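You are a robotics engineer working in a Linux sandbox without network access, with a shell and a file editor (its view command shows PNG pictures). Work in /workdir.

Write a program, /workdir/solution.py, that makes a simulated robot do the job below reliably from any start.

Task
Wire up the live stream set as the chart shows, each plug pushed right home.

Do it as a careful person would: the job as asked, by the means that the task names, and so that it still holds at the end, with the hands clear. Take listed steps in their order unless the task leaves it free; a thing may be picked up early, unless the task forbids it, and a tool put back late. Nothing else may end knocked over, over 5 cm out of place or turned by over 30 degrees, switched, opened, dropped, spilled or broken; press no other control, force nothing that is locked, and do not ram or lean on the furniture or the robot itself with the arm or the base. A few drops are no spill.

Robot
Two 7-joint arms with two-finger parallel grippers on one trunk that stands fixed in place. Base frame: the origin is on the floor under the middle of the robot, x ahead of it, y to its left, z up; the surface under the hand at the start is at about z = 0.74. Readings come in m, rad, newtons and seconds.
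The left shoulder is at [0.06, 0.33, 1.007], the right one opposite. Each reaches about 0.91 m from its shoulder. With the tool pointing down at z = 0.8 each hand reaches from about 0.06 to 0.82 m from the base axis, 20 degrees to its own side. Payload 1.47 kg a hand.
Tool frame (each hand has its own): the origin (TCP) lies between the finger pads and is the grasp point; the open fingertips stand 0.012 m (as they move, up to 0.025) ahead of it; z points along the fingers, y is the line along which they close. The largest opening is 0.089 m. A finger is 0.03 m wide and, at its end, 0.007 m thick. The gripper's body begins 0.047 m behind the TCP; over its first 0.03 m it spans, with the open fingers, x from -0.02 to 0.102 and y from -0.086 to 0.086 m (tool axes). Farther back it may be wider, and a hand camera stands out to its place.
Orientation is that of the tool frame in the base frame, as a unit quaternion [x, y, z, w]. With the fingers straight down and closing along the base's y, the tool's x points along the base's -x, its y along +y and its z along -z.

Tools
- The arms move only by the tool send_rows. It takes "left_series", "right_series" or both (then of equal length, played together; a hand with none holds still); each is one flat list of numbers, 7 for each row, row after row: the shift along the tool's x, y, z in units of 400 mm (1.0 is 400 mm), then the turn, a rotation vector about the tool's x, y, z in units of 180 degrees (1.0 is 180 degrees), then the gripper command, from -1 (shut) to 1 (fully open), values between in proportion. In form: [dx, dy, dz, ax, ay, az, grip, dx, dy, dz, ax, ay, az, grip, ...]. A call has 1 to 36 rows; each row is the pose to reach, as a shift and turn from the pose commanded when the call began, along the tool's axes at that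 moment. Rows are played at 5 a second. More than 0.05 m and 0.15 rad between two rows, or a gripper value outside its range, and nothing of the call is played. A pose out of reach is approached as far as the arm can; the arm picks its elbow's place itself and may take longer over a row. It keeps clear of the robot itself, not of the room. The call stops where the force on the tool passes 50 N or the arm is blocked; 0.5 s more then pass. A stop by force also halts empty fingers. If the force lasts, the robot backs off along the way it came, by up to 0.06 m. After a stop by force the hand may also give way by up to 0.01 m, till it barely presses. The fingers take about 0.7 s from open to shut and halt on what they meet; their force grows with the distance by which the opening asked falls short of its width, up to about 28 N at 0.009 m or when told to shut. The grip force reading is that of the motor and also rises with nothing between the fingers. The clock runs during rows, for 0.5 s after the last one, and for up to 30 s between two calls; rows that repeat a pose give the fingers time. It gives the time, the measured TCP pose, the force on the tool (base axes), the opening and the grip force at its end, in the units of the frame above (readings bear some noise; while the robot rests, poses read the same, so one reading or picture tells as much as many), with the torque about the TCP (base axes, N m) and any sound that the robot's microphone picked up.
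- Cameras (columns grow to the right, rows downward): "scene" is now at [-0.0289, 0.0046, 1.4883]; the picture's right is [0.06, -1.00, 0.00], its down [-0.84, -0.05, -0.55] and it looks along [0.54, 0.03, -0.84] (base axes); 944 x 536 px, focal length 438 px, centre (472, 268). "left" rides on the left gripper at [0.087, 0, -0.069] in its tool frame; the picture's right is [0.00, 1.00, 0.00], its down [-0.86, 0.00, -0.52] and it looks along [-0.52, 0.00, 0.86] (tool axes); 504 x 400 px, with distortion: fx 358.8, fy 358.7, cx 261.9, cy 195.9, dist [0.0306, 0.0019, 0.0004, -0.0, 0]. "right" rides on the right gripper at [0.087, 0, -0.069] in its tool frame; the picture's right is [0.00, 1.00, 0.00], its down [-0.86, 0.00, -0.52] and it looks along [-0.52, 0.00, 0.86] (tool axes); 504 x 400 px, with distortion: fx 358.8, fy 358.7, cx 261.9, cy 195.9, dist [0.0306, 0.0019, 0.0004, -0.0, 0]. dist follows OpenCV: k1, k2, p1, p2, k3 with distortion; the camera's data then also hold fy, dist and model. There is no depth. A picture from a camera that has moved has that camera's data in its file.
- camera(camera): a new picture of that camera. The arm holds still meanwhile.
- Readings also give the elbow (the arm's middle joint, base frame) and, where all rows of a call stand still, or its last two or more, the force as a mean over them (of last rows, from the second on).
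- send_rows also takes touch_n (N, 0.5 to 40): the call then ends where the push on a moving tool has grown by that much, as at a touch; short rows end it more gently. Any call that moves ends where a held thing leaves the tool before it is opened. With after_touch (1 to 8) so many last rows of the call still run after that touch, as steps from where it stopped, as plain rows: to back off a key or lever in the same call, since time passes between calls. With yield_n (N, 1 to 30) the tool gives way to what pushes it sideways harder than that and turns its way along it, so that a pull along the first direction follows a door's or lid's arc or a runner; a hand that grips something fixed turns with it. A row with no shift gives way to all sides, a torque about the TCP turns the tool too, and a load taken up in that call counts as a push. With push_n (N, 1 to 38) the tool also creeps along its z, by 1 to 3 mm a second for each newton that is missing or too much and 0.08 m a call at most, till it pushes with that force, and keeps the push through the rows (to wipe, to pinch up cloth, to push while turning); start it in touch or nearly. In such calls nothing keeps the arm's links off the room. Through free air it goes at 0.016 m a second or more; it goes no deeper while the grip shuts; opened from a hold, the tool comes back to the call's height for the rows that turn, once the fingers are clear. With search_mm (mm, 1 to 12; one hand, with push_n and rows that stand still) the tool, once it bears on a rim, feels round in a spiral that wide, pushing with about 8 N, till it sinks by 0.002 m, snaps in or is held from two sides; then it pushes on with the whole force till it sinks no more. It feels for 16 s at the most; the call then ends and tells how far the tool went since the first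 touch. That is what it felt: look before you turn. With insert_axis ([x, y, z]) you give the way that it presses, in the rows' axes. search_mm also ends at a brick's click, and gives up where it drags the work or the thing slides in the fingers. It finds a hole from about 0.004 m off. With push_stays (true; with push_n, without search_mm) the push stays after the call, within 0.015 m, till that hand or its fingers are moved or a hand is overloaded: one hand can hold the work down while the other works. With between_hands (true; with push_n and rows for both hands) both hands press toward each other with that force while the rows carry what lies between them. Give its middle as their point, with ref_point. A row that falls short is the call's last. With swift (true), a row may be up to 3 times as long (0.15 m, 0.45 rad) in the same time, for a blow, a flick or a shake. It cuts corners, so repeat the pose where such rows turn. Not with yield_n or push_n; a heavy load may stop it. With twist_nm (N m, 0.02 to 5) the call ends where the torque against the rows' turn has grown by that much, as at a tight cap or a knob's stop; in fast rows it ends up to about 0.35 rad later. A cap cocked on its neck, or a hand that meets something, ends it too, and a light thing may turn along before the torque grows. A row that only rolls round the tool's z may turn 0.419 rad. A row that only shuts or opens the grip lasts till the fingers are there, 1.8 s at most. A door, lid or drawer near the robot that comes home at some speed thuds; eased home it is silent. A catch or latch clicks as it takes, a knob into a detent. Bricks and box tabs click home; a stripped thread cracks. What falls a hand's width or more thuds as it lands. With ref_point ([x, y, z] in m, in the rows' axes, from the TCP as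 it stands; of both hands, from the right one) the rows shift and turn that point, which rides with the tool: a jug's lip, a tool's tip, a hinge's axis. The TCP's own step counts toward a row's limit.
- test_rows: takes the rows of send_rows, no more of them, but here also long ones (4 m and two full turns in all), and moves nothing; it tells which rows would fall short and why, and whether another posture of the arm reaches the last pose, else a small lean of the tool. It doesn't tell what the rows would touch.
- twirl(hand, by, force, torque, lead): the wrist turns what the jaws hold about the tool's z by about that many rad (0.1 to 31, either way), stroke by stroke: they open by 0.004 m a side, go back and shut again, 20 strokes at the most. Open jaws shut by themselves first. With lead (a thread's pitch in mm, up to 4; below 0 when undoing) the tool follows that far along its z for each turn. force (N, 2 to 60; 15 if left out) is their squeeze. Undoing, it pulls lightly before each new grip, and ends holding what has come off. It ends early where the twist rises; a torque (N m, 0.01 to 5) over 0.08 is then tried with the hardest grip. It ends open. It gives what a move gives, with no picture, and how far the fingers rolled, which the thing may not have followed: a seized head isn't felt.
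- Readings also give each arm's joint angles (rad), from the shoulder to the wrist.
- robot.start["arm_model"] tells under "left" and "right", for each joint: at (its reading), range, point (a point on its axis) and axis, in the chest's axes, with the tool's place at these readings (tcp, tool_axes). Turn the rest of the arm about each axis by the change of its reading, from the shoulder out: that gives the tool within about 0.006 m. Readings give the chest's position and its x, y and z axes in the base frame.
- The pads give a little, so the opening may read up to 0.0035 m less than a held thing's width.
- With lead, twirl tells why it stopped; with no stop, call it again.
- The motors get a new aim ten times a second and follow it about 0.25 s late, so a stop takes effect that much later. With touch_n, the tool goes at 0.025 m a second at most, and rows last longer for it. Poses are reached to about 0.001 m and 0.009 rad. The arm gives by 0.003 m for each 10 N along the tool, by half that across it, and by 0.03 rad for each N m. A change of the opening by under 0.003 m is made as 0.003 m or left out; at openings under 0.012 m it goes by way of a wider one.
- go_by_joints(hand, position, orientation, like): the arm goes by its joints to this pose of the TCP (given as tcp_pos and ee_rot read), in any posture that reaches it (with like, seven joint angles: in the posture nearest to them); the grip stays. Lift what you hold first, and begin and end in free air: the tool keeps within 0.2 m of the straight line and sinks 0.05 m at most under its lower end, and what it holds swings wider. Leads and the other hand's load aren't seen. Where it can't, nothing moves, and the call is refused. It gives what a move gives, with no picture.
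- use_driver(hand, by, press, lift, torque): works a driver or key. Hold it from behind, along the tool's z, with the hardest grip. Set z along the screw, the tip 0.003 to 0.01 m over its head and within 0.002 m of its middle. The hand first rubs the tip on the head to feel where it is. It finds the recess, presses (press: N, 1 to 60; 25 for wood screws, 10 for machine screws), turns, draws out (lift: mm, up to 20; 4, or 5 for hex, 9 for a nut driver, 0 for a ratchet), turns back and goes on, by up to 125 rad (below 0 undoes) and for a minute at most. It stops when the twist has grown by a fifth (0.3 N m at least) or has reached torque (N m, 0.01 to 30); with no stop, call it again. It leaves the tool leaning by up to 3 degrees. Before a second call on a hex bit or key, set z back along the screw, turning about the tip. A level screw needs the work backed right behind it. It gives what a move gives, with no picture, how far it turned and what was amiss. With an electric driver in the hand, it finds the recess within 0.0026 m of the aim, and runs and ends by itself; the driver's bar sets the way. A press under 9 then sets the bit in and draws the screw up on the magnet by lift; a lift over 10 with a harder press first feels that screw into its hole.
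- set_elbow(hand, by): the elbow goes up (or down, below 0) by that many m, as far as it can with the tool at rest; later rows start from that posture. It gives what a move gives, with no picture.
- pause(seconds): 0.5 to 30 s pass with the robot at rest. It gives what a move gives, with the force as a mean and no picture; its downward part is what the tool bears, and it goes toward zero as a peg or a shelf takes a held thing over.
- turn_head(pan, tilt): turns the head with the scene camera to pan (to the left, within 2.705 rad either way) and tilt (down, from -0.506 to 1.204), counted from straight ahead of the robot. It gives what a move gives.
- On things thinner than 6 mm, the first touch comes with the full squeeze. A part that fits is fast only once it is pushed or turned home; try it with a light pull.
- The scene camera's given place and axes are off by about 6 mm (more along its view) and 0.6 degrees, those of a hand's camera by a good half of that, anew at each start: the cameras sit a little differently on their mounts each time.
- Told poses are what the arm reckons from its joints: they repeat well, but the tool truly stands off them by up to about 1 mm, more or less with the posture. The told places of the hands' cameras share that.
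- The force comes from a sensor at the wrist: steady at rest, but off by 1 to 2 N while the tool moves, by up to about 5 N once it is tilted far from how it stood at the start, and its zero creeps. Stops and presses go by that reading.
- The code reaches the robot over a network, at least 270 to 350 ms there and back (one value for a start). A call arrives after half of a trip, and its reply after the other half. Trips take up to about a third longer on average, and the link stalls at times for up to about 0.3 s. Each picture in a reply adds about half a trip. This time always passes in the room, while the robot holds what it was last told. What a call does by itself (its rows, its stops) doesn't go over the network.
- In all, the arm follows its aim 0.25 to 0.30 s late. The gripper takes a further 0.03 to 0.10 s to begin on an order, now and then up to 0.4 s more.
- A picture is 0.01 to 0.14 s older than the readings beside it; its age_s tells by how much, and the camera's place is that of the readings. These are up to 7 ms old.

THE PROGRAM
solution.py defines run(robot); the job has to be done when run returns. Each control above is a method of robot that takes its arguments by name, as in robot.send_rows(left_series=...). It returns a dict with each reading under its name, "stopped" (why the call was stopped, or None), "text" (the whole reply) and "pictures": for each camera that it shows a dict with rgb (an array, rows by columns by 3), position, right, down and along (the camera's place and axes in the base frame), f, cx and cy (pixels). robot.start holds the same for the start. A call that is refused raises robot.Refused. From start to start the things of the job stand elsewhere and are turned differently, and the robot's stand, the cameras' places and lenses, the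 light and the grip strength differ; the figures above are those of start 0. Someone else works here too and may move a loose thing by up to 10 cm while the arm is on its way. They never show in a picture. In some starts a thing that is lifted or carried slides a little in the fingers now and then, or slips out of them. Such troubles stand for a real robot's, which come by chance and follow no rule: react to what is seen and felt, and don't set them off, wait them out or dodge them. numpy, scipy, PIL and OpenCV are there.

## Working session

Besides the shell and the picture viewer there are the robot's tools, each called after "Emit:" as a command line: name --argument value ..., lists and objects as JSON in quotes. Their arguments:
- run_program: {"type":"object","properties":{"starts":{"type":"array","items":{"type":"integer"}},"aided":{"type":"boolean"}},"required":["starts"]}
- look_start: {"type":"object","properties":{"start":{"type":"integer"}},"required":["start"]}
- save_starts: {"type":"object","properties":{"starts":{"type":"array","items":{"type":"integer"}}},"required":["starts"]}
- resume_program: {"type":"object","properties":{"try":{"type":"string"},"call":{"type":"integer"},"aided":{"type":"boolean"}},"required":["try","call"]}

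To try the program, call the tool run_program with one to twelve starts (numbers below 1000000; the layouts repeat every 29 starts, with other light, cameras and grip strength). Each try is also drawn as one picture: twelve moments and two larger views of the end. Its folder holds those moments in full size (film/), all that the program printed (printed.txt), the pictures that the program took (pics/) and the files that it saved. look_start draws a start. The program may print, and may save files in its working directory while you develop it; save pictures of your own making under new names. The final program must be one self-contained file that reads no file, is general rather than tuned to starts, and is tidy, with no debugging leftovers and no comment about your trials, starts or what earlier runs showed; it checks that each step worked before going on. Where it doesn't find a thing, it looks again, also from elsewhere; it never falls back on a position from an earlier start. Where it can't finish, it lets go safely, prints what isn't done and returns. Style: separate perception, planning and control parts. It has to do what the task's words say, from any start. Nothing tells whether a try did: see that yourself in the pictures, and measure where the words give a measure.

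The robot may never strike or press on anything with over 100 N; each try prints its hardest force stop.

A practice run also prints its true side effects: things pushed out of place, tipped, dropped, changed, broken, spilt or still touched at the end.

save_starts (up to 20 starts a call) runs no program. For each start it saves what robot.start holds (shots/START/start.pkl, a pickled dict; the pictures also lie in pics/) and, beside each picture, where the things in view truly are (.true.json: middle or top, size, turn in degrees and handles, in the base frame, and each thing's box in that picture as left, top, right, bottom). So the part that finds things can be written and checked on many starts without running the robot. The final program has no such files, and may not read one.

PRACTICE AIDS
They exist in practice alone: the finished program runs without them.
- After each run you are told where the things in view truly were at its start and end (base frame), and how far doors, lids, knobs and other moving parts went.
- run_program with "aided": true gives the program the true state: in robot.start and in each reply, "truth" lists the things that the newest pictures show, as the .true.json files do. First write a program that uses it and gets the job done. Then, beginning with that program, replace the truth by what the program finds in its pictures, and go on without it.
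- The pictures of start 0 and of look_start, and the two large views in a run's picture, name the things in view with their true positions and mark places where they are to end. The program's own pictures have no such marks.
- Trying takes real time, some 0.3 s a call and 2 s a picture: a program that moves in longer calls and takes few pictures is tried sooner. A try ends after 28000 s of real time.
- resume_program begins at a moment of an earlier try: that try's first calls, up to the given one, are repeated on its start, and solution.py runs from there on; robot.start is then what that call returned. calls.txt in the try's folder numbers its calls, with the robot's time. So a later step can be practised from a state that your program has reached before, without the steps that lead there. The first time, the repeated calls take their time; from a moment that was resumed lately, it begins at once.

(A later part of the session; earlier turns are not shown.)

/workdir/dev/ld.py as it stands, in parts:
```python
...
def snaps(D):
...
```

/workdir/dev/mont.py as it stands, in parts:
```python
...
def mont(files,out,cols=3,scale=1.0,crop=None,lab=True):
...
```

View /workdir/v/a.png

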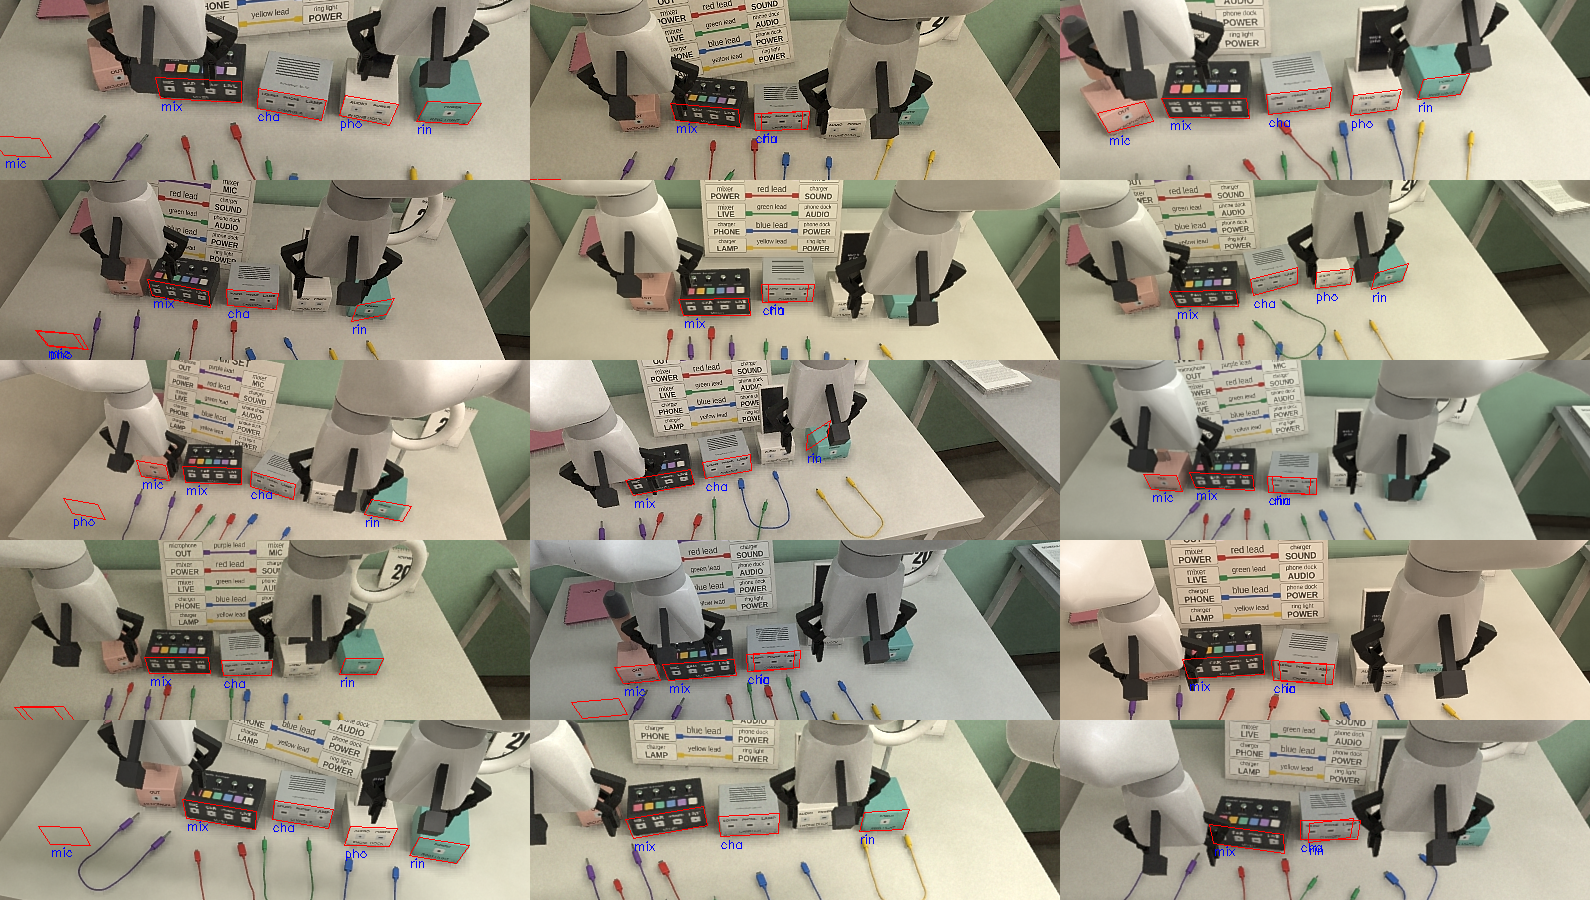

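```bash
cd /workdir && ls -la . src dev && cat src/p0_models.py && cat src/p1_camera.py
```

```text
.:
total 44
drwxr-xr-x  9 agent agent 4096 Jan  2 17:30 .
drwxr-xr-x 22 root  root  4096 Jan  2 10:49 ..
drwxr-xr-x  2 agent agent 4096 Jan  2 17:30 dev
drwxr-xr-x  2 agent agent 4096 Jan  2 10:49 pics
drwxr-xr-x 16 agent agent 4096 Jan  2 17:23 runs
drwxr-xr-x 34 agent agent 4096 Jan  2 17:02 shots
-rw-r--r--  1 agent agent 4413 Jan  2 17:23 solution.py
drwxr-xr-x  2 agent agent 4096 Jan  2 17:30 src
drwxr-xr-x  3 agent agent 4096 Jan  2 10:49 start0
drwxr-xr-x  2 agent agent 4096 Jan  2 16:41 v

dev:
total 84
drwxr-xr-x 2 agent agent 4096 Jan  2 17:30 .
drwxr-xr-x 9 agent agent 4096 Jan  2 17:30 ..
-rw-r--r-- 1 agent agent 2272 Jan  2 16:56 ba.py
-rw-r--r-- 1 agent agent 2470 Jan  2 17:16 base.py
-rw-r--r-- 1 agent agent 1676 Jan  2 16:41 camu.py
-rw-r--r-- 1 agent agent  868 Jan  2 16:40 e1.py
-rw-r--r-- 1 agent agent 1108 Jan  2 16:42 e2.py
-rw-r--r-- 1 agent agent 1828 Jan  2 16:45 e3.py
-rw-r--r-- 1 agent agent 1444 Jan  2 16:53 e4.py
-rw-r--r-- 1 agent agent 2538 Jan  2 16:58 e5.py
-rw-r--r-- 1 agent agent 2325 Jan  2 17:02 e6.py
-rw-r--r-- 1 agent agent 2613 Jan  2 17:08 e7.py
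-rw-r--r-- 1 agent agent 2603 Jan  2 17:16 e8.py
-rw-r--r-- 1 agent agent 1943 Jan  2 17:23 e9.py
-rw-r--r-- 1 agent agent 1809 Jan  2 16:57 face.py
-rw-r--r-- 1 agent agent 2918 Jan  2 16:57 fing.py
-rw-r--r-- 1 agent agent  609 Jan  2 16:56 ld.py
-rw-r--r-- 1 agent agent  239 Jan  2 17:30 lib.py
-rw-r--r-- 1 agent agent  817 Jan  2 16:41 mont.py
-rw-r--r-- 1 agent agent 1416 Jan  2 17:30 t1.py
-rw-r--r-- 1 agent agent 2763 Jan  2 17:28 txt.py

src:
total 36
drwxr-xr-x 2 agent agent 4096 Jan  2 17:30 .
drwxr-xr-x 9 agent agent 4096 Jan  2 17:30 ..
-rw-r--r-- 1 agent agent 6627 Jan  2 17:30 p0_models.py
-rw-r--r-- 1 agent agent 6088 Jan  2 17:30 p1_camera.py
-rw-r--r-- 1 agent agent 9736 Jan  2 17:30 p2_devices.py
"""Wire up the live stream set as its chart shows, each plug pushed right home.

The file has four parts: models (what the things look like), perception
(pictures in, poses out), planning (geometry only) and control (robot moves).
Lengths are in metres and angles in radians unless a name says otherwise.
"""
from dataclasses import dataclass, field, replace
from functools import lru_cache

import cv2
import numpy as np
from PIL import Image, ImageDraw, ImageFont
from scipy.ndimage import map_coordinates
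from scipy.optimize import least_squares
from scipy.spatial import cKDTree
from scipy.spatial.transform import Rotation

# =============================================================================
# Models
# =============================================================================

MM = 1e-3
DEG = np.pi / 180
UP = np.array([0.0, 0.0, 1.0])
TABLE_Z = 0.74
HANDS = ("left", "right")
SIDE = {"left": 1.0, "right": -1.0}

MAX_OPENING = 0.089
FINGER_LENGTH = 0.025        # from the TCP to the tips of nearly shut fingers
FINGER_WIDTH = 0.030
FINGER_THICKNESS = 0.007
FINGER_END = {0.089: 9.63 * MM, 0.040: 21.51 * MM}   # visible finger end along tool z, by opening


@dataclass(frozen=True)
class PlugKind:
    """A plug's shape. Its frame sits at the shoulder, x along the pin, z up."""
    name: str
    length: float
    width: float
    height: float
    pin_length: float
    pin_width: float
    pin_height: float

    @property
    def is_round(self):
        return self.width == self.height


JACK = PlugKind("jack", 34 * MM, 15 * MM, 15 * MM, 30 * MM, 6.35 * MM, 6.35 * MM)
MINI_JACK = PlugKind("mini jack", 26 * MM, 12 * MM, 12 * MM, 14 * MM, 3.5 * MM, 3.5 * MM)
BARREL = PlugKind("barrel", 28 * MM, 13 * MM, 13 * MM, 9.5 * MM, 5.5 * MM, 5.5 * MM)
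USB_A = PlugKind("USB-A", 28 * MM, 18 * MM, 10 * MM, 12 * MM, 12 * MM, 4.5 * MM)
USB_C = PlugKind("USB-C", 26 * MM, 14 * MM, 9.5 * MM, 6.5 * MM, 8.3 * MM, 2.5 * MM)
SLEEVE_LENGTH = 12 * MM      # strain relief behind a plug's body
SLEEVE_RADII = (3.6 * MM, 2.6 * MM)
CORD_RADIUS = 2 * MM


@dataclass(frozen=True)
class Socket:
    label: str
    kind: PlugKind
    offset: float            # to the right of the front's middle
    label_size: tuple        # width and height of its lettering, in mm


@dataclass(frozen=True)
class DeviceKind:
    name: str
    width: float
    depth: float
    name_width_mm: float
    colour: tuple            # of the front, relative to the table top
    sockets: tuple

    def socket(self, label):
        return next(s for s in self.sockets if s.label == label)


DEVICES = {d.name: d for d in (
    DeviceKind("microphone", 0.100, 0.11, 72.6, (1.05, 0.74, 0.72), (
        Socket("OUT", JACK, 0.0, (26.7, 8.9)),)),
    DeviceKind("mixer", 0.185, 0.12, 33.6, (0.25, 0.25, 0.26), (
        Socket("MIC", JACK, -66 * MM, (22.3, 9.1)),
        Socket("EAR", MINI_JACK, -22 * MM, (26.0, 9.1)),
        Socket("POWER", USB_C, 22 * MM, (33.1, 6.7)),
        Socket("LIVE", MINI_JACK, 66 * MM, (27.5, 9.1)))),
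    DeviceKind("charger", 0.145, 0.12, 53.4, (0.68, 0.71, 0.77), (
        Socket("SOUND", USB_A, -46 * MM, (34.6, 7.0)),
        Socket("PHONE", USB_A, 0.0, (33.8, 7.0)),
        Socket("LAMP", BARREL, 46 * MM, (33.7, 8.5)))),
    DeviceKind("phone dock", 0.110, 0.12, 72.3, (0.88, 0.86, 0.85), (
        Socket("AUDIO", MINI_JACK, -24 * MM, (34.7, 7.7)),
        Socket("POWER", USB_C, 24 * MM, (33.1, 6.7)))),
    DeviceKind("ring light", 0.110, 0.13, 61.1, (0.42, 0.72, 0.70), (
        Socket("POWER", BARREL, 0.0, (33.1, 6.7)),)),
)}
FRONT_BOTTOM, FRONT_TOP = 3.6 * MM, 65 * MM      # heights above the table
NAME_HEIGHT, SOCKET_HEIGHT, LABEL_HEIGHT = 12.6 * MM, 34 * MM, 53.8 * MM
PLATE_SIZE = (22.4 * MM, 17 * MM)
HOLE_MARGIN = 0.6 * MM

# The chart: each lead's colour and the two sockets that it joins.
CHART = {
    "purple": (("microphone", "OUT"), ("mixer", "MIC")),
    "red": (("mixer", "POWER"), ("charger", "SOUND")),
    "green": (("mixer", "LIVE"), ("phone dock", "AUDIO")),
    "blue": (("charger", "PHONE"), ("phone dock", "POWER")),
    "yellow": (("charger", "LAMP"), ("ring light", "POWER")),
}


def unit(vector):
    return vector / np.linalg.norm(vector, axis=-1, keepdims=True)


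def wrap(angle):
    return (angle + np.pi) % (2 * np.pi) - np.pi


def heading(yaw):
    return np.array([np.cos(yaw), np.sin(yaw), 0.0])


def turn(yaw=0.0, pitch=0.0, roll=0.0):
    """Rotation matrix; a positive pitch dips the x axis."""
    return Rotation.from_euler("ZYX", [yaw, pitch, roll]).as_matrix()


@dataclass(frozen=True, eq=False)
class Pose:
    """A frame: its origin and its axes (the columns)."""
    pos: np.ndarray
    axes: np.ndarray

    def __matmul__(self, other):
        return Pose(self.to_outer(other.pos), self.axes @ other.axes)

    def inverse(self):
        return Pose(-self.pos @ self.axes, self.axes.T)

    def to_outer(self, points):
        return self.pos + np.asarray(points) @ self.axes.T

    def to_inner(self, points):
        return (np.asarray(points) - self.pos) @ self.axes

    def shifted(self, step):
        return Pose(self.pos + step, self.axes)

    def nudged(self, change):
        """Shifted and turned by six numbers along its own axes."""
        return self @ Pose(np.asarray(change[:3], float), Rotation.from_rotvec(change[3:]).as_matrix())

    def change_to(self, other):
        """The six numbers that nudge this pose onto the other."""
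        return np.r_[self.to_inner(other.pos), Rotation.from_matrix(self.axes.T @ other.axes).as_rotvec()]

    @property
    def yaw(self):
        return float(np.arctan2(self.axes[1, 0], self.axes[0, 0]))


@dataclass(frozen=True, eq=False)
class Device:
    """A device on the table: the middle of its front and the way into it."""
    kind: DeviceKind
    x: float
    y: float
    yaw: float

    def front_point(self, right, height):
        right, height = np.broadcast_arrays(right, height)
        return (np.array([self.x, self.y, TABLE_Z]) + right[..., None] * heading(self.yaw - np.pi / 2)
                + height[..., None] * UP)

    def seat(self, label):
        """The pose of a plug that is right home in this socket."""
        return Pose(self.front_point(self.kind.socket(label).offset, SOCKET_HEIGHT), turn(self.yaw))

    def distance(self, points):
        """How far points are from the footprint, seen from above."""
        local = Pose(self.front_point(0.0, 0.0), turn(self.yaw)).to_inner(points)[..., :2]
        half = np.array([self.kind.depth, self.kind.width]) / 2
        return np.linalg.norm(np.maximum(abs(local - [half[0], 0.0]) - half, 0.0), axis=-1)


# =============================================================================
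# Perception: cameras
# =============================================================================

def told_camera_pose(picture):
    axes = np.array([picture["right"], picture["down"], picture["along"]], float).T
    return Pose(np.array(picture["position"], float), Rotation.from_matrix(axes).as_matrix())


class View:
    """A picture together with the lens and the pose of its camera."""

    def __init__(self, picture, pose=None):
        self.picture = picture
        self.rgb = np.asarray(picture["rgb"], np.float32)
        self.grey = self.rgb.mean(axis=2)
        self.pose = told_camera_pose(picture) if pose is None else pose
        self.focal = np.array([picture["f"], picture.get("fy", picture["f"])], float)
        self.centre = np.array([picture["cx"], picture["cy"]], float)
        self.distortion = np.array(picture.get("dist", np.zeros(5)), float)

    def project(self, points, pose=None):
        local = (pose or self.pose).to_inner(points)
        depth = np.maximum(local[..., 2], 1e-3)
        x, y = local[..., 0] / depth, local[..., 1] / depth
        k1, k2, p1, p2, k3 = self.distortion
        r2 = x * x + y * y
        gain = 1 + r2 * (k1 + r2 * (k2 + r2 * k3))
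        bent = np.stack([x * gain + 2 * p1 * x * y + p2 * (r2 + 2 * x * x),
                         y * gain + 2 * p2 * x * y + p1 * (r2 + 2 * y * y)], axis=-1)
        return bent * self.focal + self.centre

    def sees(self, pixels, margin=2):
        rows, columns = self.grey.shape
        return np.all((pixels >= margin) & (pixels < [columns - margin, rows - margin]), axis=-1)

    def sample(self, image, points):
        """The image's values at a grid of points in space."""
        pixels = np.clip(self.project(points), -9, 9999).astype(np.float32)
        return cv2.remap(image, pixels, None, cv2.INTER_LINEAR)

    def at_height(self, point, z):
        """Where the sight line through a point meets the level z."""
        ray = point - self.pose.pos
        return self.pose.pos + ray * (z - self.pose.pos[2]) / ray[..., 2:]


def read_pixels(image, pixels):
    return map_coordinates(image, [pixels[..., 1], pixels[..., 0]], order=1, mode="nearest")


def find_edges(image, pixels, normals, reach):
    """Along each normal, the place where the image rises most, and by how much per pixel."""
    steps = np.arange(-reach, reach + 0.01, 0.5)
    profiles = read_pixels(image, pixels[:, None] + steps[:, None] * normals[:, None])
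    slopes = profiles[:, 2:] - profiles[:, :-2]
    rise = slopes.max(axis=1)
    peak = steps[1:-1][slopes.argmax(axis=1)]
    weights = np.maximum(slopes - 0.5 * rise[:, None], 1e-9) * (abs(steps[1:-1] - peak[:, None]) <= 1.5)
    offset = weights @ steps[1:-1] / weights.sum(axis=1)
    return pixels + offset[:, None] * normals, rise


def finger_edges(opening):
    """Points on the fingers' straight outlines in the tool frame, and points just further along them."""
    end = FINGER_END[min(FINGER_END, key=lambda known: abs(known - opening))]
    edges = (((-11, 0.26, -1.42), (11, 0.26, -1.42), 8),        # mm: x, out from the pad, back from the end
             ((-15.24, 0.26, 26), (-15.24, 0.26, 4), 8),
             ((15.55, 3, 0), (15.55, 5.5, 0), 4),
             ((15.55, 7.02, 3), (15.55, 7.02, 11), 6),
             ((7.48, 14.01, 12), (7.48, 14.01, 23), 6))
    points = np.vstack([np.linspace(a, b, count) for a, b, count in edges])
    along = np.vstack([np.tile(unit(np.subtract(b, a)), (count, 1)) for a, b, count in edges])

    def both_fingers(side_step):
        mirrored = [(points + side * side_step * along) * MM * [1, side, -1] + [0, side * opening / 2, end]
                    for side in (1, -1)]
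        return np.vstack(mirrored)
    return both_fingers(0.0), both_fingers(0.5)


def calibrate_mount(shots, told_mount):
    """The true pose of a hand camera in the tool frame, from the outlines of the fingers.

    shots holds (picture, opening) pairs. Returns None if the outlines aren't seen clearly.
    """
    scenes = []
    for picture, opening in shots:
        view = View(picture, told_mount)
        points, further = finger_edges(opening)
        tangent = unit(view.project(further) - view.project(points))
        image = cv2.GaussianBlur(view.grey, (0, 0), 0.7)
        scenes.append((view, image, points, tangent[:, ::-1] * [1, -1]))

    grid = np.arange(-14, 14.1, 1.0) * MM
    shifts = np.stack(np.meshgrid(grid, grid, grid), axis=-1).reshape(-1, 3)
    contrast = np.zeros(len(shifts))
    for view, image, points, outward in scenes:
        pixels = view.project(points - shifts[:, None])
        levels = np.log(image + 8)
        step = read_pixels(levels, pixels + 3 * outward) - read_pixels(levels, pixels - 3 * outward)
        contrast += np.clip(step, -0.5, 0.9).sum(axis=1)
    change = np.r_[shifts[contrast.argmax()] @ told_mount.axes, 0, 0, 0]

    spread = np.r_[[5 * MM] * 3, [0.3 * DEG] * 3]
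    for reach in (6, 4, 3):
        found = [find_edges(image, view.project(points, told_mount.nudged(change)), outward, reach)
                 for view, image, points, outward in scenes]

        def misses(trial):
            pose = told_mount.nudged(trial)
            return np.concatenate([((view.project(points, pose) - edges) * outward).sum(axis=1)[rise > 8]
                                   for (view, _, points, outward), (edges, rise) in zip(scenes, found)])
        change = robust_fit(misses, change, spread, noise=0.35)
    fitting = np.sum(abs(misses(change)) < 0.8) / sum(len(scene[2]) for scene in scenes)
    return told_mount.nudged(change) if fitting > 0.7 else None


def robust_fit(misses, start, spread, noise, expected=0.0):
    """Least squares that discounts outliers and draws the unknowns toward what is expected."""
    def terms(trial):
        scaled = misses(trial) / noise
        return np.r_[np.sign(scaled) * np.sqrt(2 * np.log1p(scaled ** 2 / 2)), (trial - expected) / spread]
    return least_squares(terms, start, x_scale=spread, max_nfev=40).x
```

```bash
cd /workdir && cat src/p2_devices.py && cat dev/base.py && cat dev/lib.py dev/ld.py dev/mont.py
```

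```text
# =============================================================================
# Perception: devices
# =============================================================================

DRAWING_STEP = 0.25 * MM
DRAWING_HEIGHTS = (74 * MM, -6 * MM)


@lru_cache(maxsize=None)
def lettering(text, bold):
    sheet = Image.new("L", (60 * len(text) + 40, 100))
    ImageDraw.Draw(sheet).text((10, 5), text, fill=255, font=ImageFont.load_default(64), stroke_width=2 * bold)
    return np.asarray(sheet.crop(sheet.getbbox()), np.float32) / 255


def front_grid(kind, step):
    """Places on a drawing of a device's front: to the right of its middle, and above the table."""
    count = int(kind.width / 2 / step)
    return np.meshgrid(np.arange(-count, count + 1) * step, np.arange(*DRAWING_HEIGHTS, -step))


@lru_cache(maxsize=None)
def front_drawing(kind, step, blur):
    """How a device's front looks, in colours relative to the table top."""
    right, height = front_grid(kind, DRAWING_STEP)
    colour = np.array(kind.colour)
    ink = 0.8 if colour.max() < 0.4 else 0.2
    drawing = np.ones(right.shape + (3,)) * colour

    def paint(cover, shade):
        drawing[:] += cover[..., None] * (shade - drawing)

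    def write(text, bold, middle, level, size):
        letters = lettering(text, bold)
        column = ((right - middle) / (size[0] * MM) + 0.5) * letters.shape[1] - 0.5
        row = ((level - height) / (size[1] * MM) + 0.5) * letters.shape[0] - 0.5
        paint(map_coordinates(letters, [row, column], order=1), ink)

    paint(height > FRONT_TOP, 1.3 * colour)
    paint(height < FRONT_BOTTOM + 1 * MM, 0.15)
    paint(height < FRONT_BOTTOM - 1.4 * MM, 0.75)
    write(kind.name.upper(), False, 0.0, NAME_HEIGHT, (kind.name_width_mm, 7.8))
    for socket in kind.sockets:
        across, up = abs(right - socket.offset), abs(height - SOCKET_HEIGHT)
        half = np.array([socket.kind.pin_width, socket.kind.pin_height]) / 2 + HOLE_MARGIN
        write(socket.label, True, socket.offset, LABEL_HEIGHT, socket.label_size)
        paint((across < PLATE_SIZE[0] / 2) & (up < PLATE_SIZE[1] / 2), 0.78)
        paint(np.hypot(across, up) < half[0] if socket.kind.is_round else (across < half[0]) & (up < half[1]), 0.12)
    drawing = cv2.GaussianBlur(drawing.astype(np.float32), (0, 0), blur / DRAWING_STEP)
    wanted_right, wanted_height = front_grid(kind, step)
    pixels = np.stack([wanted_right - right[0, 0], height[0, 0] - wanted_height], axis=-1) / DRAWING_STEP
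    return cv2.remap(drawing, pixels.astype(np.float32), None, cv2.INTER_LINEAR, borderMode=cv2.BORDER_REPLICATE)


def table_colour(view, middle, size):
    """The colour of the bare table top around a place."""
    offsets = np.linspace(-0.5, 0.5, 40)
    x, y = np.meshgrid(middle[0] + offsets * size[0], middle[1] + offsets * size[1])
    points = np.stack([x, y, np.full_like(x, TABLE_Z)], axis=-1)
    colours = view.sample(view.rgb, points)[view.sees(view.project(points))]
    if len(colours) < 20:
        colours = view.rgb.reshape(-1, 3)[::37]
    level = colours.mean(axis=1)
    return np.median(colours[level >= np.percentile(level, 40)], axis=0)


def search_front(view, kind, middle, reach, yaws, step):
    """The best matches (score, device) for a front within reach (ahead, sideways) of a place."""
    image = view.rgb / table_colour(view, (middle[0] - 0.15, middle[1]), (0.2, 0.6)).astype(np.float32)
    pixel = np.linalg.norm(np.r_[middle, TABLE_Z] - view.pose.pos) / view.focal[0]
    drawing = front_drawing(kind, step, round(max(0.9 * pixel, 0.6 * step), 4))
    if step > 1.5 * pixel:
        image = cv2.GaussianBlur(image, (0, 0), 0.5 * step / pixel)
    tint = drawing.mean(axis=(0, 1))
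    spare = int(16 * MM / step)
    count = int((reach[1] + kind.width / 2) / step)
    right, height = np.meshgrid(np.arange(-count, count + 1) * step,
                                DRAWING_HEIGHTS[0] - np.arange(-spare, len(drawing) + spare) * step)
    rows, columns = drawing.shape[:2]
    matches = []
    for yaw in yaws:
        depth_reach = reach[0] + reach[1] * abs(np.sin(yaw))
        for ahead in np.arange(-depth_reach, depth_reach + 0.01, 0.02):
            plane = Device(kind, *(middle + ahead * heading(yaw)[:2]), yaw)
            strip = view.sample(image, plane.front_point(right, height))
            score = cv2.matchTemplate(strip.mean(axis=2), drawing.mean(axis=2), cv2.TM_CCOEFF_NORMED)
            seen = cv2.boxFilter(strip, -1, (columns, rows), anchor=(0, 0))[:score.shape[0], :score.shape[1]]
            ratio = np.log((seen + 0.02) / (tint + 0.02))
            score -= 3 * ratio.std(axis=2) + 0.5 * np.maximum(abs(ratio.mean(axis=2)) - 0.15, 0)
            row, column = np.unravel_index(score.argmax(), score.shape)
            point = plane.front_point(right[0, column + columns // 2], SOCKET_HEIGHT + (spare - row) * step)
            x, y, _ = view.at_height(point, TABLE_Z + SOCKET_HEIGHT)
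            if abs(x - middle[0]) < reach[0] + 0.02:
                matches.append((float(score[row, column]), Device(kind, x, y, yaw)))
    matches.sort(key=lambda match: -match[0])
    distinct = []
    for score, device in matches:
        if all(np.hypot(device.x - other.x, device.y - other.y) > 0.04 for _, other in distinct):
            distinct.append((score, device))
    return distinct[:3]


def front_marks(kind):
    """Patches of a front that can be matched: middle, height, half sizes, and their precision (across, up)."""
    marks = []
    for socket in kind.sockets:
        marks.append((socket.offset, SOCKET_HEIGHT, socket.kind.pin_width / 2 + 3.5 * MM, 6.5 * MM, 0.1, 0.12))
        marks.append((socket.offset, LABEL_HEIGHT, socket.label_size[0] / 2 * MM + 2 * MM, 7 * MM, 0.5, 0.3))
    for side in (-1, 1):
        quarter = kind.name_width_mm / 4 * MM
        marks.append((side * quarter, NAME_HEIGHT, quarter + 1 * MM, 5.5 * MM, 2.0, 0.25))
    for place in np.linspace(-1, 1, 5) * (kind.width / 2 - 24 * MM):
        marks.append((place, FRONT_BOTTOM, 6 * MM, 3.5 * MM, np.inf, 0.3))
    return marks


def match_marks(view, device, reach):
    """Where the marks of a front are really seen: (mark, a point on its sight line, match quality)."""
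    step = 0.5 * MM
    pixel = np.linalg.norm(device.front_point(0.0, SOCKET_HEIGHT) - view.pose.pos) / view.focal[0]
    drawing = front_drawing(device.kind, step, round(max(1.1 * pixel, 0.4 * MM), 4)).mean(axis=2)
    right, height = front_grid(device.kind, step)
    spare = int(reach / step)
    found = []
    for mark in front_marks(device.kind):
        middle, level, half_width, half_height, across_precision, _ = mark
        columns = np.flatnonzero(abs(right[0] - middle) <= half_width)
        rows = np.flatnonzero(abs(height[:, 0] - level) <= half_height)
        sideways = spare if np.isfinite(across_precision) else 1
        points = device.front_point(*np.meshgrid(
            right[0, columns[0]] + np.arange(-sideways, len(columns) + sideways) * step,
            height[rows[0], 0] - np.arange(-spare, len(rows) + spare) * step))
        if not view.sees(view.project(points[spare:-spare, sideways:-sideways])).all():
            continue
        score = cv2.matchTemplate(view.sample(view.grey, points), drawing[np.ix_(rows, columns)],
                                  cv2.TM_CCOEFF_NORMED)
        row, column = np.unravel_index(score.argmax(), score.shape)
        column = column if sideways > 1 else 1
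        if score[row, column] < 0.6 or not (0 < row < len(score) - 1 and 0 < column < score.shape[1] - 1):
            continue
        across = column - sideways + peak_offset(score[row, column - 1:column + 2]) if sideways > 1 else 0.0
        down = row - spare + peak_offset(score[row - 1:row + 2, column])
        found.append((mark, device.front_point(middle + across * step, level - down * step), score[row, column]))
    return found


def peak_offset(values):
    bend = values[0] - 2 * values[1] + values[2]
    return float(0.5 * (values[0] - values[2]) / bend) if bend < -1e-9 else 0.0


def refine_front(views, device, reaches=(8 * MM, 4 * MM, 2.5 * MM), yaw_spread=8 * DEG):
    """The exact pose of a front from near views, and the labels of the marks that agree with it.

    Returns (None, empty set) when too little of the front is recognised.
    """
    first = np.array([device.x, device.y, device.yaw])
    for reach in reaches:
        found = [(view, *match) for view in views for match in match_marks(view, device, reach)]
        if len(found) < 2:
            return None, set()
        eyes = np.array([view.pose.pos for view, _, _, _ in found])
        rays = np.array([point for _, _, point, _ in found]) - eyes
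        marks = np.array([mark for _, mark, _, _ in found])

        def misses(trial):
            plane = Pose(np.r_[trial[:2], TABLE_Z], turn(trial[2]))
            eye, ray = plane.to_inner(eyes), rays @ plane.axes
            hit = eye - ray * (eye[:, :1] / ray[:, :1])
            return np.c_[-hit[:, 1] - marks[:, 0], hit[:, 2] - marks[:, 1]] / MM

        pose = np.array([device.x, device.y, device.yaw])
        for slack in (reach / MM / 4, 0.0):
            pose = robust_fit(lambda trial: (misses(trial) / (marks[:, 4:] + slack)).ravel(), pose,
                              np.array([0.02, 0.02, yaw_spread]), noise=1.0, expected=first)
        device = Device(device.kind, *pose)
    agreeing = marks[(abs(misses(pose)) < 0.6 + 2 * marks[:, 4:]).all(axis=1)]
    parts = {NAME_HEIGHT: "name", SOCKET_HEIGHT: "hole", LABEL_HEIGHT: "label", FRONT_BOTTOM: "foot"}
    seen = {(parts[level], round(middle, 4)) for middle, level in agreeing[:, :2]}
    return (device, seen) if sum(part != "foot" for part, _ in seen) >= 2 else (None, set())


import numpy as np, cv2, pickle, os, time
from scipy.spatial.transform import Rotation as Rot
LOG=open('log.txt','w')
np.set_printoptions(suppress=True,linewidth=200)
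def print(*a):
    LOG.write(' '.join(str(x) for x in a)+'\n'); LOG.flush()
DOWN = np.diag([-1.0, 1.0, -1.0])
def rz(a): return Rot.from_euler('z', a).as_matrix()
def ry(a): return Rot.from_euler('y', a).as_matrix()
def rx(a): return Rot.from_euler('x', a).as_matrix()
def tool(yaw=0, tilt=0, flip=False):
    R = rz(np.radians(yaw)) @ ry(-np.radians(tilt)) @ DOWN
    return R @ rz(np.pi) if flip else R
def g(w): return 2*w/0.089-1
def u(a): return np.array([np.cos(np.radians(a)),np.sin(np.radians(a)),0])
class Ctl:
    def __init__(s, robot):
        s.r = robot; s.last = robot.start; s.grip = {'left': 1.0, 'right': 1.0}; s.n = 0
        s.cmd={h:s.pose(h) for h in s.grip}
    def pose(s, h):
        return np.array(s.last[h + '_tcp_pos']), Rot.from_quat(s.last[h + '_ee_rot']).as_matrix()
    def rows(s, h, p, R, grip=None, step=0.04, n=None, hold=0):
        p0, R0 = s.cmd[h]
        d = R0.T @ (np.array(p) - p0); w = Rot.from_matrix(R0.T @ R).as_rotvec()
        if n is None: n = int(max(1, np.ceil(np.linalg.norm(d) / step), np.ceil(np.linalg.norm(w) / 0.13)))
        if grip is not None: s.grip[h] = grip
        out = []
        for i in list(range(1, n + 1)) + [n] * hold:
            out += list(d * i / n / 0.4) + list(w * i / n / np.pi) + [s.grip[h]]
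        return [float(x) for x in out]
    def extra(s):
        return [(k,v) for k,v in s.last.items() if not k.startswith(('left_','right_','left j','right j','chest','head','text','pict','time','truth','stopped ','stops'))and v is not None]
    def move(s, h, p, R, grip=None, step=0.04, hold=0, quiet=False, **kw):
        s.last = s.r.send_rows(**{h + '_series': s.rows(h, p, R, grip, step, hold=hold)}, **kw)
        pp, RR = s.pose(h)
        s.cmd[h]=(pp,RR) if s.last['stopped'] or 'push_n' in kw else (np.array(p,float),R)
        if not quiet: print('move', h, 't', s.last['time'], np.round(pp, 4), 'err', np.round((pp - p) * 1000, 1), round(np.degrees(Rot.from_matrix(RR.T @ R).magnitude()), 2), 'F', s.last[h + '_contact_force'], 'w', s.last[h + '_width'], s.extra())
        return s.last
    def snap(s, cam, tag=''):
        r = s.r.camera(camera=cam); s.n += 1
        pickle.dump(r, open(f'snap_{s.n:03d}_{cam}_{tag}.pkl', 'wb'))
        pickle.dump(s.last,open(f'state_{s.n:03d}.pkl','wb'))
        return r
import glob,sys,pickle,time,json
sys.path.insert(0,'/workdir/dev')
from mont import mont
for f in sorted(glob.glob('/workdir/src/p*.py')): exec(compile(open(f).read(),f,'exec'))
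np.set_printoptions(suppress=True,precision=4,linewidth=200)
import pickle,glob,numpy as np,cv2,sys
sys.path.insert(0,'/workdir/dev')
from camu import *
from mont import mont
from scipy.spatial.transform import Rotation as Rot
np.set_printoptions(suppress=True,precision=4,linewidth=200)
def snaps(D):
    out=[]
    for f in sorted(glob.glob(D+'/snap_*')):
        n=f.split('snap_')[1][:3]; r=pickle.load(open(f,'rb')); h=list(r['pictures'])[0]
        try: st=pickle.load(open(f'{D}/state_{n}.pkl','rb'))
        except Exception: st=None
        out.append(dict(n=int(n),h=h,pic=r['pictures'][h],st=st,tag=f[:-4].split('_')[-1],truth=r.get('truth')))
    return out
import sys,cv2,numpy as np
def mont(files,out,cols=3,scale=1.0,crop=None,lab=True):
    ims=[]
    for f in files:
        im=cv2.imread(f) if isinstance(f,str) else f
        if crop: im=im[crop[1]:crop[3],crop[0]:crop[2]]
        im=cv2.resize(im,None,fx=scale,fy=scale,interpolation=cv2.INTER_CUBIC if scale>1 else cv2.INTER_AREA)
        if lab and isinstance(f,str): cv2.putText(im,f.split('/')[-1][:-4],(3,14),0,0.45,(0,0,255),1)
        ims.append(im)
    h=max(i.shape[0] for i in ims); w=max(i.shape[1] for i in ims)
    rows=(len(ims)+cols-1)//cols
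    M=np.zeros((rows*h,cols*w,3),np.uint8)
    for k,i in enumerate(ims): M[k//cols*h:k//cols*h+i.shape[0],k%cols*w:k%cols*w+i.shape[1]]=i
    cv2.imwrite(out,M)
if __name__=='__main__':
    mont(sys.argv[4:],sys.argv[1],int(sys.argv[2]),float(sys.argv[3]))
```

```bash
cd /workdir && cat dev/e9.py && cat dev/t1.py && ls runs runs/009_start0 | head -150
```

```text
def job(c,name,h,cen,yaw,total,pin,sock,syaw,axis):
    gp=np.array(cen)+u(yaw)*(total/2-pin-0.019); gp[2]=0.7665
    c.move(h,gp+[0,0,0.04],tool(yaw),grip=g(0.04),quiet=True)
    c.move(h,gp,tool(yaw),step=0.015,hold=1,quiet=True)
    c.move(h,gp,tool(yaw),grip=-1,hold=3,quiet=True); dz=c.pose(h)[0][2]-cen[2]
    c.move(h,gp+[0,0,0.04],tool(yaw),step=0.015,quiet=True)
    home=np.array(sock)-u(syaw)*0.019+[0,0,dz]; R=tool(syaw); L=rz(np.radians(syaw))
    tgt=home-u(syaw)*(pin+0.005)
    c.move(h,tgt-u(syaw)*0.02,R,step=0.015,hold=1,quiet=True)
    c.move(h,tgt,R,step=0.005,hold=1,quiet=True)
    def rep(t):
        print(name,t,np.round(L.T@(c.pose(h)[0]-home)*1000,1),(L.T@c.last[h+'_contact_force']).round(1),(L.T@c.last[h+'_ft_torque']).round(2),c.extra())
    c.move(h,home,R,step=0.002,touch_n=7,quiet=True); rep('touch')
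    c.move(h,*c.cmd[h],hold=10,push_n=9,insert_axis=[-1,0,0],quiet=True); rep('push')
    c.snap(h,'a')
    for ax,amp,ref in ((0,0.25,[0,0,dz]),(2,0.04,[-0.03,0,dz])):
      for k in range(2):
        rows=[]
        for a in np.sin(np.arange(1,25)/12*2*np.pi)*amp:
            w=[0,0,0]; w[ax]=float(a/np.pi); rows+=[0,0,0]+w+[-1]
        c.last=c.r.send_rows(**{h+'_series':rows},push_n=9,insert_axis=[-1,0,0],ref_point=[float(v) for v in ref]); c.cmd[h]=c.pose(h); rep(f'axis{ax}')
        c.snap(h,'b')
    c.move(h,*c.pose(h),hold=2,quiet=True)
    c.move(h,*c.cmd[h],grip=g(0.03),hold=2,quiet=True)
    c.move(h,c.cmd[h][0]+[0,0,0.04],R,quiet=True)
    c.move(h,c.cmd[h][0]+[0.03,0,0.05],R,grip=1,quiet=True); c.snap(h,'top')
    c.move(h,c.cmd[h][0]+[-0.1,0,0.0],R,quiet=True)
def run(robot):
    c = Ctl(robot)
    c.move('left',[0.4,0.3,0.95],tool(),quiet=True); c.move('right',[0.4,-0.3,0.95],tool(),quiet=True)
    job(c,'jack','left',[0.523,0.345,0.7475],-24,0.076,0.030,[0.6439,0.3122,0.7742],21,0)
    job(c,'barrel','right',[0.44,-0.417,0.7465],-3,0.050,0.0095,[0.5887,-0.3956,0.7739],0,0)
from lib import *
from ld import snaps
for D in sorted(glob.glob('../runs/009_*')):
    S=snaps(D)
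    for h in HANDS:
        L=[s for s in S if s['h']==h]
        M=[Pose(np.array(s['st'][h+'_tcp_pos']),Rotation.from_quat(s['st'][h+'_ee_rot']).as_matrix()).inverse()@told_camera_pose(s['pic']) for s in L]
        told=Pose(np.median([m.pos for m in M],0),Rotation.from_matrix([m.axes for m in M]).mean().as_matrix())
        t=time.time(); m=calibrate_mount([(s['pic'],s['st'][h+'_width']) for s in L if s['tag']=='fing'],told)
        ch=told.change_to(m); print(D,h,ch[:3]*1e3,ch[3:]/DEG,round(time.time()-t,1))
        pickle.dump((told,m),open(D+f'/mount_{h}.pkl','wb'))
ims=[]
for s in range(0,29,2):
    v=View(pickle.load(open(f'../shots/{s}/start.pkl','rb'))['pictures']['scene']); t=time.time()
    im=v.picture['rgb'][:,:,::-1].copy(); line=''
    for n,k in DEVICES.items():
        r=search_front(v,k,np.array([0.62,0.0]),(0.2,0.6),np.arange(-30,31,10)*DEG,2.5*MM)
        line+=f'{n[:3]} {r[0][0]:.2f}/{r[1][0]:.2f} {r[0][1].x:.3f} {r[0][1].y:.3f} {r[0][1].yaw/DEG:.0f} | '
        d=r[0][1]; q=v.project(d.front_point(np.array([-1,1,1,-1])*k.width/2,np.array([0,0,.066,.066]))).astype(np.int32)
        cv2.polylines(im,[q],True,(0,0,255),1); cv2.putText(im,n[:3],tuple(q[0]+[0,12]),0,0.4,(255,0,0))
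    print(s,line,round(time.time()-t,1)); ims.append(im[100:280,230:760])
mont(ims,'../v/a.png',3)
runs:
003_start0
004_start0
005_start0
006_start0
007_start0
009_start0
009_start29
009_start58
009_start87
010_start29
010_start87
011_start0
011_start58
012_start58

runs/009_start0:
calls.txt
film
film.png
log.txt
mount_left.pkl
mount_right.pkl
pics
printed.txt
snap_001_left_fing.pkl
snap_002_left_fing.pkl
snap_003_right_fing.pkl
snap_004_right_fing.pkl
snap_005_left_above.pkl
snap_006_left_near.pkl
snap_007_left_grasp.pkl
snap_008_left_far.pkl
snap_009_left_pre.pkl
snap_010_left_home.pkl
snap_011_left_top.pkl
snap_012_left_above.pkl
snap_013_left_near.pkl
snap_014_left_grasp.pkl
snap_015_left_far.pkl
snap_016_left_pre.pkl
snap_017_left_home.pkl
snap_018_left_top.pkl
snap_019_right_above.pkl
snap_020_right_near.pkl
snap_021_right_grasp.pkl
snap_022_right_far.pkl
snap_023_right_pre.pkl
snap_024_right_home.pkl
snap_025_right_top.pkl
snap_026_right_above.pkl
snap_027_right_near.pkl
snap_028_right_grasp.pkl
snap_029_right_far.pkl
snap_030_right_pre.pkl
snap_031_right_home.pkl
snap_032_right_top.pkl
snap_033_right_above.pkl
snap_034_right_near.pkl
snap_035_right_grasp.pkl
snap_036_right_far.pkl
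snap_037_right_pre.pkl
snap_038_right_home.pkl
snap_039_right_top.pkl
solution.py
state_001.pkl
state_002.pkl
state_003.pkl
state_004.pkl
state_005.pkl
state_006.pkl
state_007.pkl
state_008.pkl
state_009.pkl
state_010.pkl
state_011.pkl
state_012.pkl
state_013.pkl
state_014.pkl
state_015.pkl
state_016.pkl
state_017.pkl
state_018.pkl
state_019.pkl
state_020.pkl
state_021.pkl
state_022.pkl
state_023.pkl
state_024.pkl
state_025.pkl
state_026.pkl
state_027.pkl
state_028.pkl
state_029.pkl
state_030.pkl
state_031.pkl
state_032.pkl
state_033.pkl
state_034.pkl
state_035.pkl
state_036.pkl
state_037.pkl
state_038.pkl
state_039.pkl
```

View /workdir/start0/pics/000_scene.png

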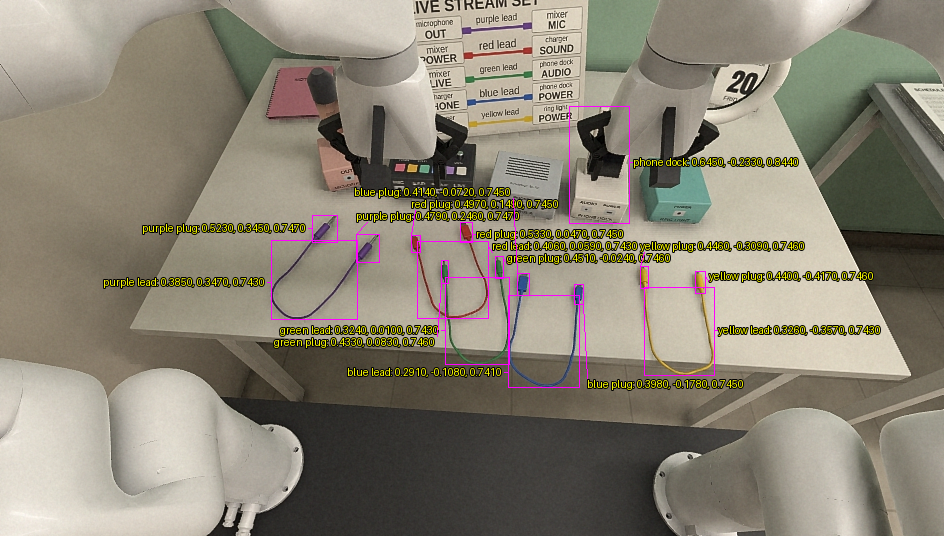

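```bash
cd /workdir && cat > dev/v1.py <<'EOF'
from ld import *
S=snaps('../runs/009_start29')
ims=[]
for s in S[4:11]+S[11:16]:
    im=s['pic']['rgb'][::-1,::-1,::-1].copy(); cv2.putText(im,f"{s['n']} {s['tag']}",(3,14),0,0.5,(0,0,255),1); ims.append(im)
mont(ims,'../v/a.png',4,0.8)
EOF
cd dev && python v1.py; cat ../runs/009_start0/log.txt | head -60
```

```text
jack off [ 0.2 -0.2] -17.8:8 -14.2:6 -12.6:7 -12.2:9 -11.6:12 -10.7:16 -8.9:15 -7.7:16 -6.2:16 -1.4:9 0.7:8 3.1:9 5.4:9 
usbc off [ 0.  -0.2] -7.1:3 -6.5:5 -5.7:9 -5.3:13 -4.8:16 -2.4:16 -0.3:16 0.9:17 5.1:10 
barrel off [0.2 0.2] -7.0:3 -5.6:5 -4.5:7 -3.8:9 -3.1:12 0.0:11 [('heard', 'snap')]
usba off [-0.1 -0.2] -9.6:2 -8.5:4 -7.9:7 -6.9:9 -6.1:11 -6.0:14 -2.9:12 -0.7:11 [('heard', 'snap')]
mini off [-0.2  0.3] -9.5:1 -8.1:3 -6.8:6 -4.6:6 -3.6:6 -3.0:10 -1.0:10 0.5:11 2.1:11 4.2:11 
```

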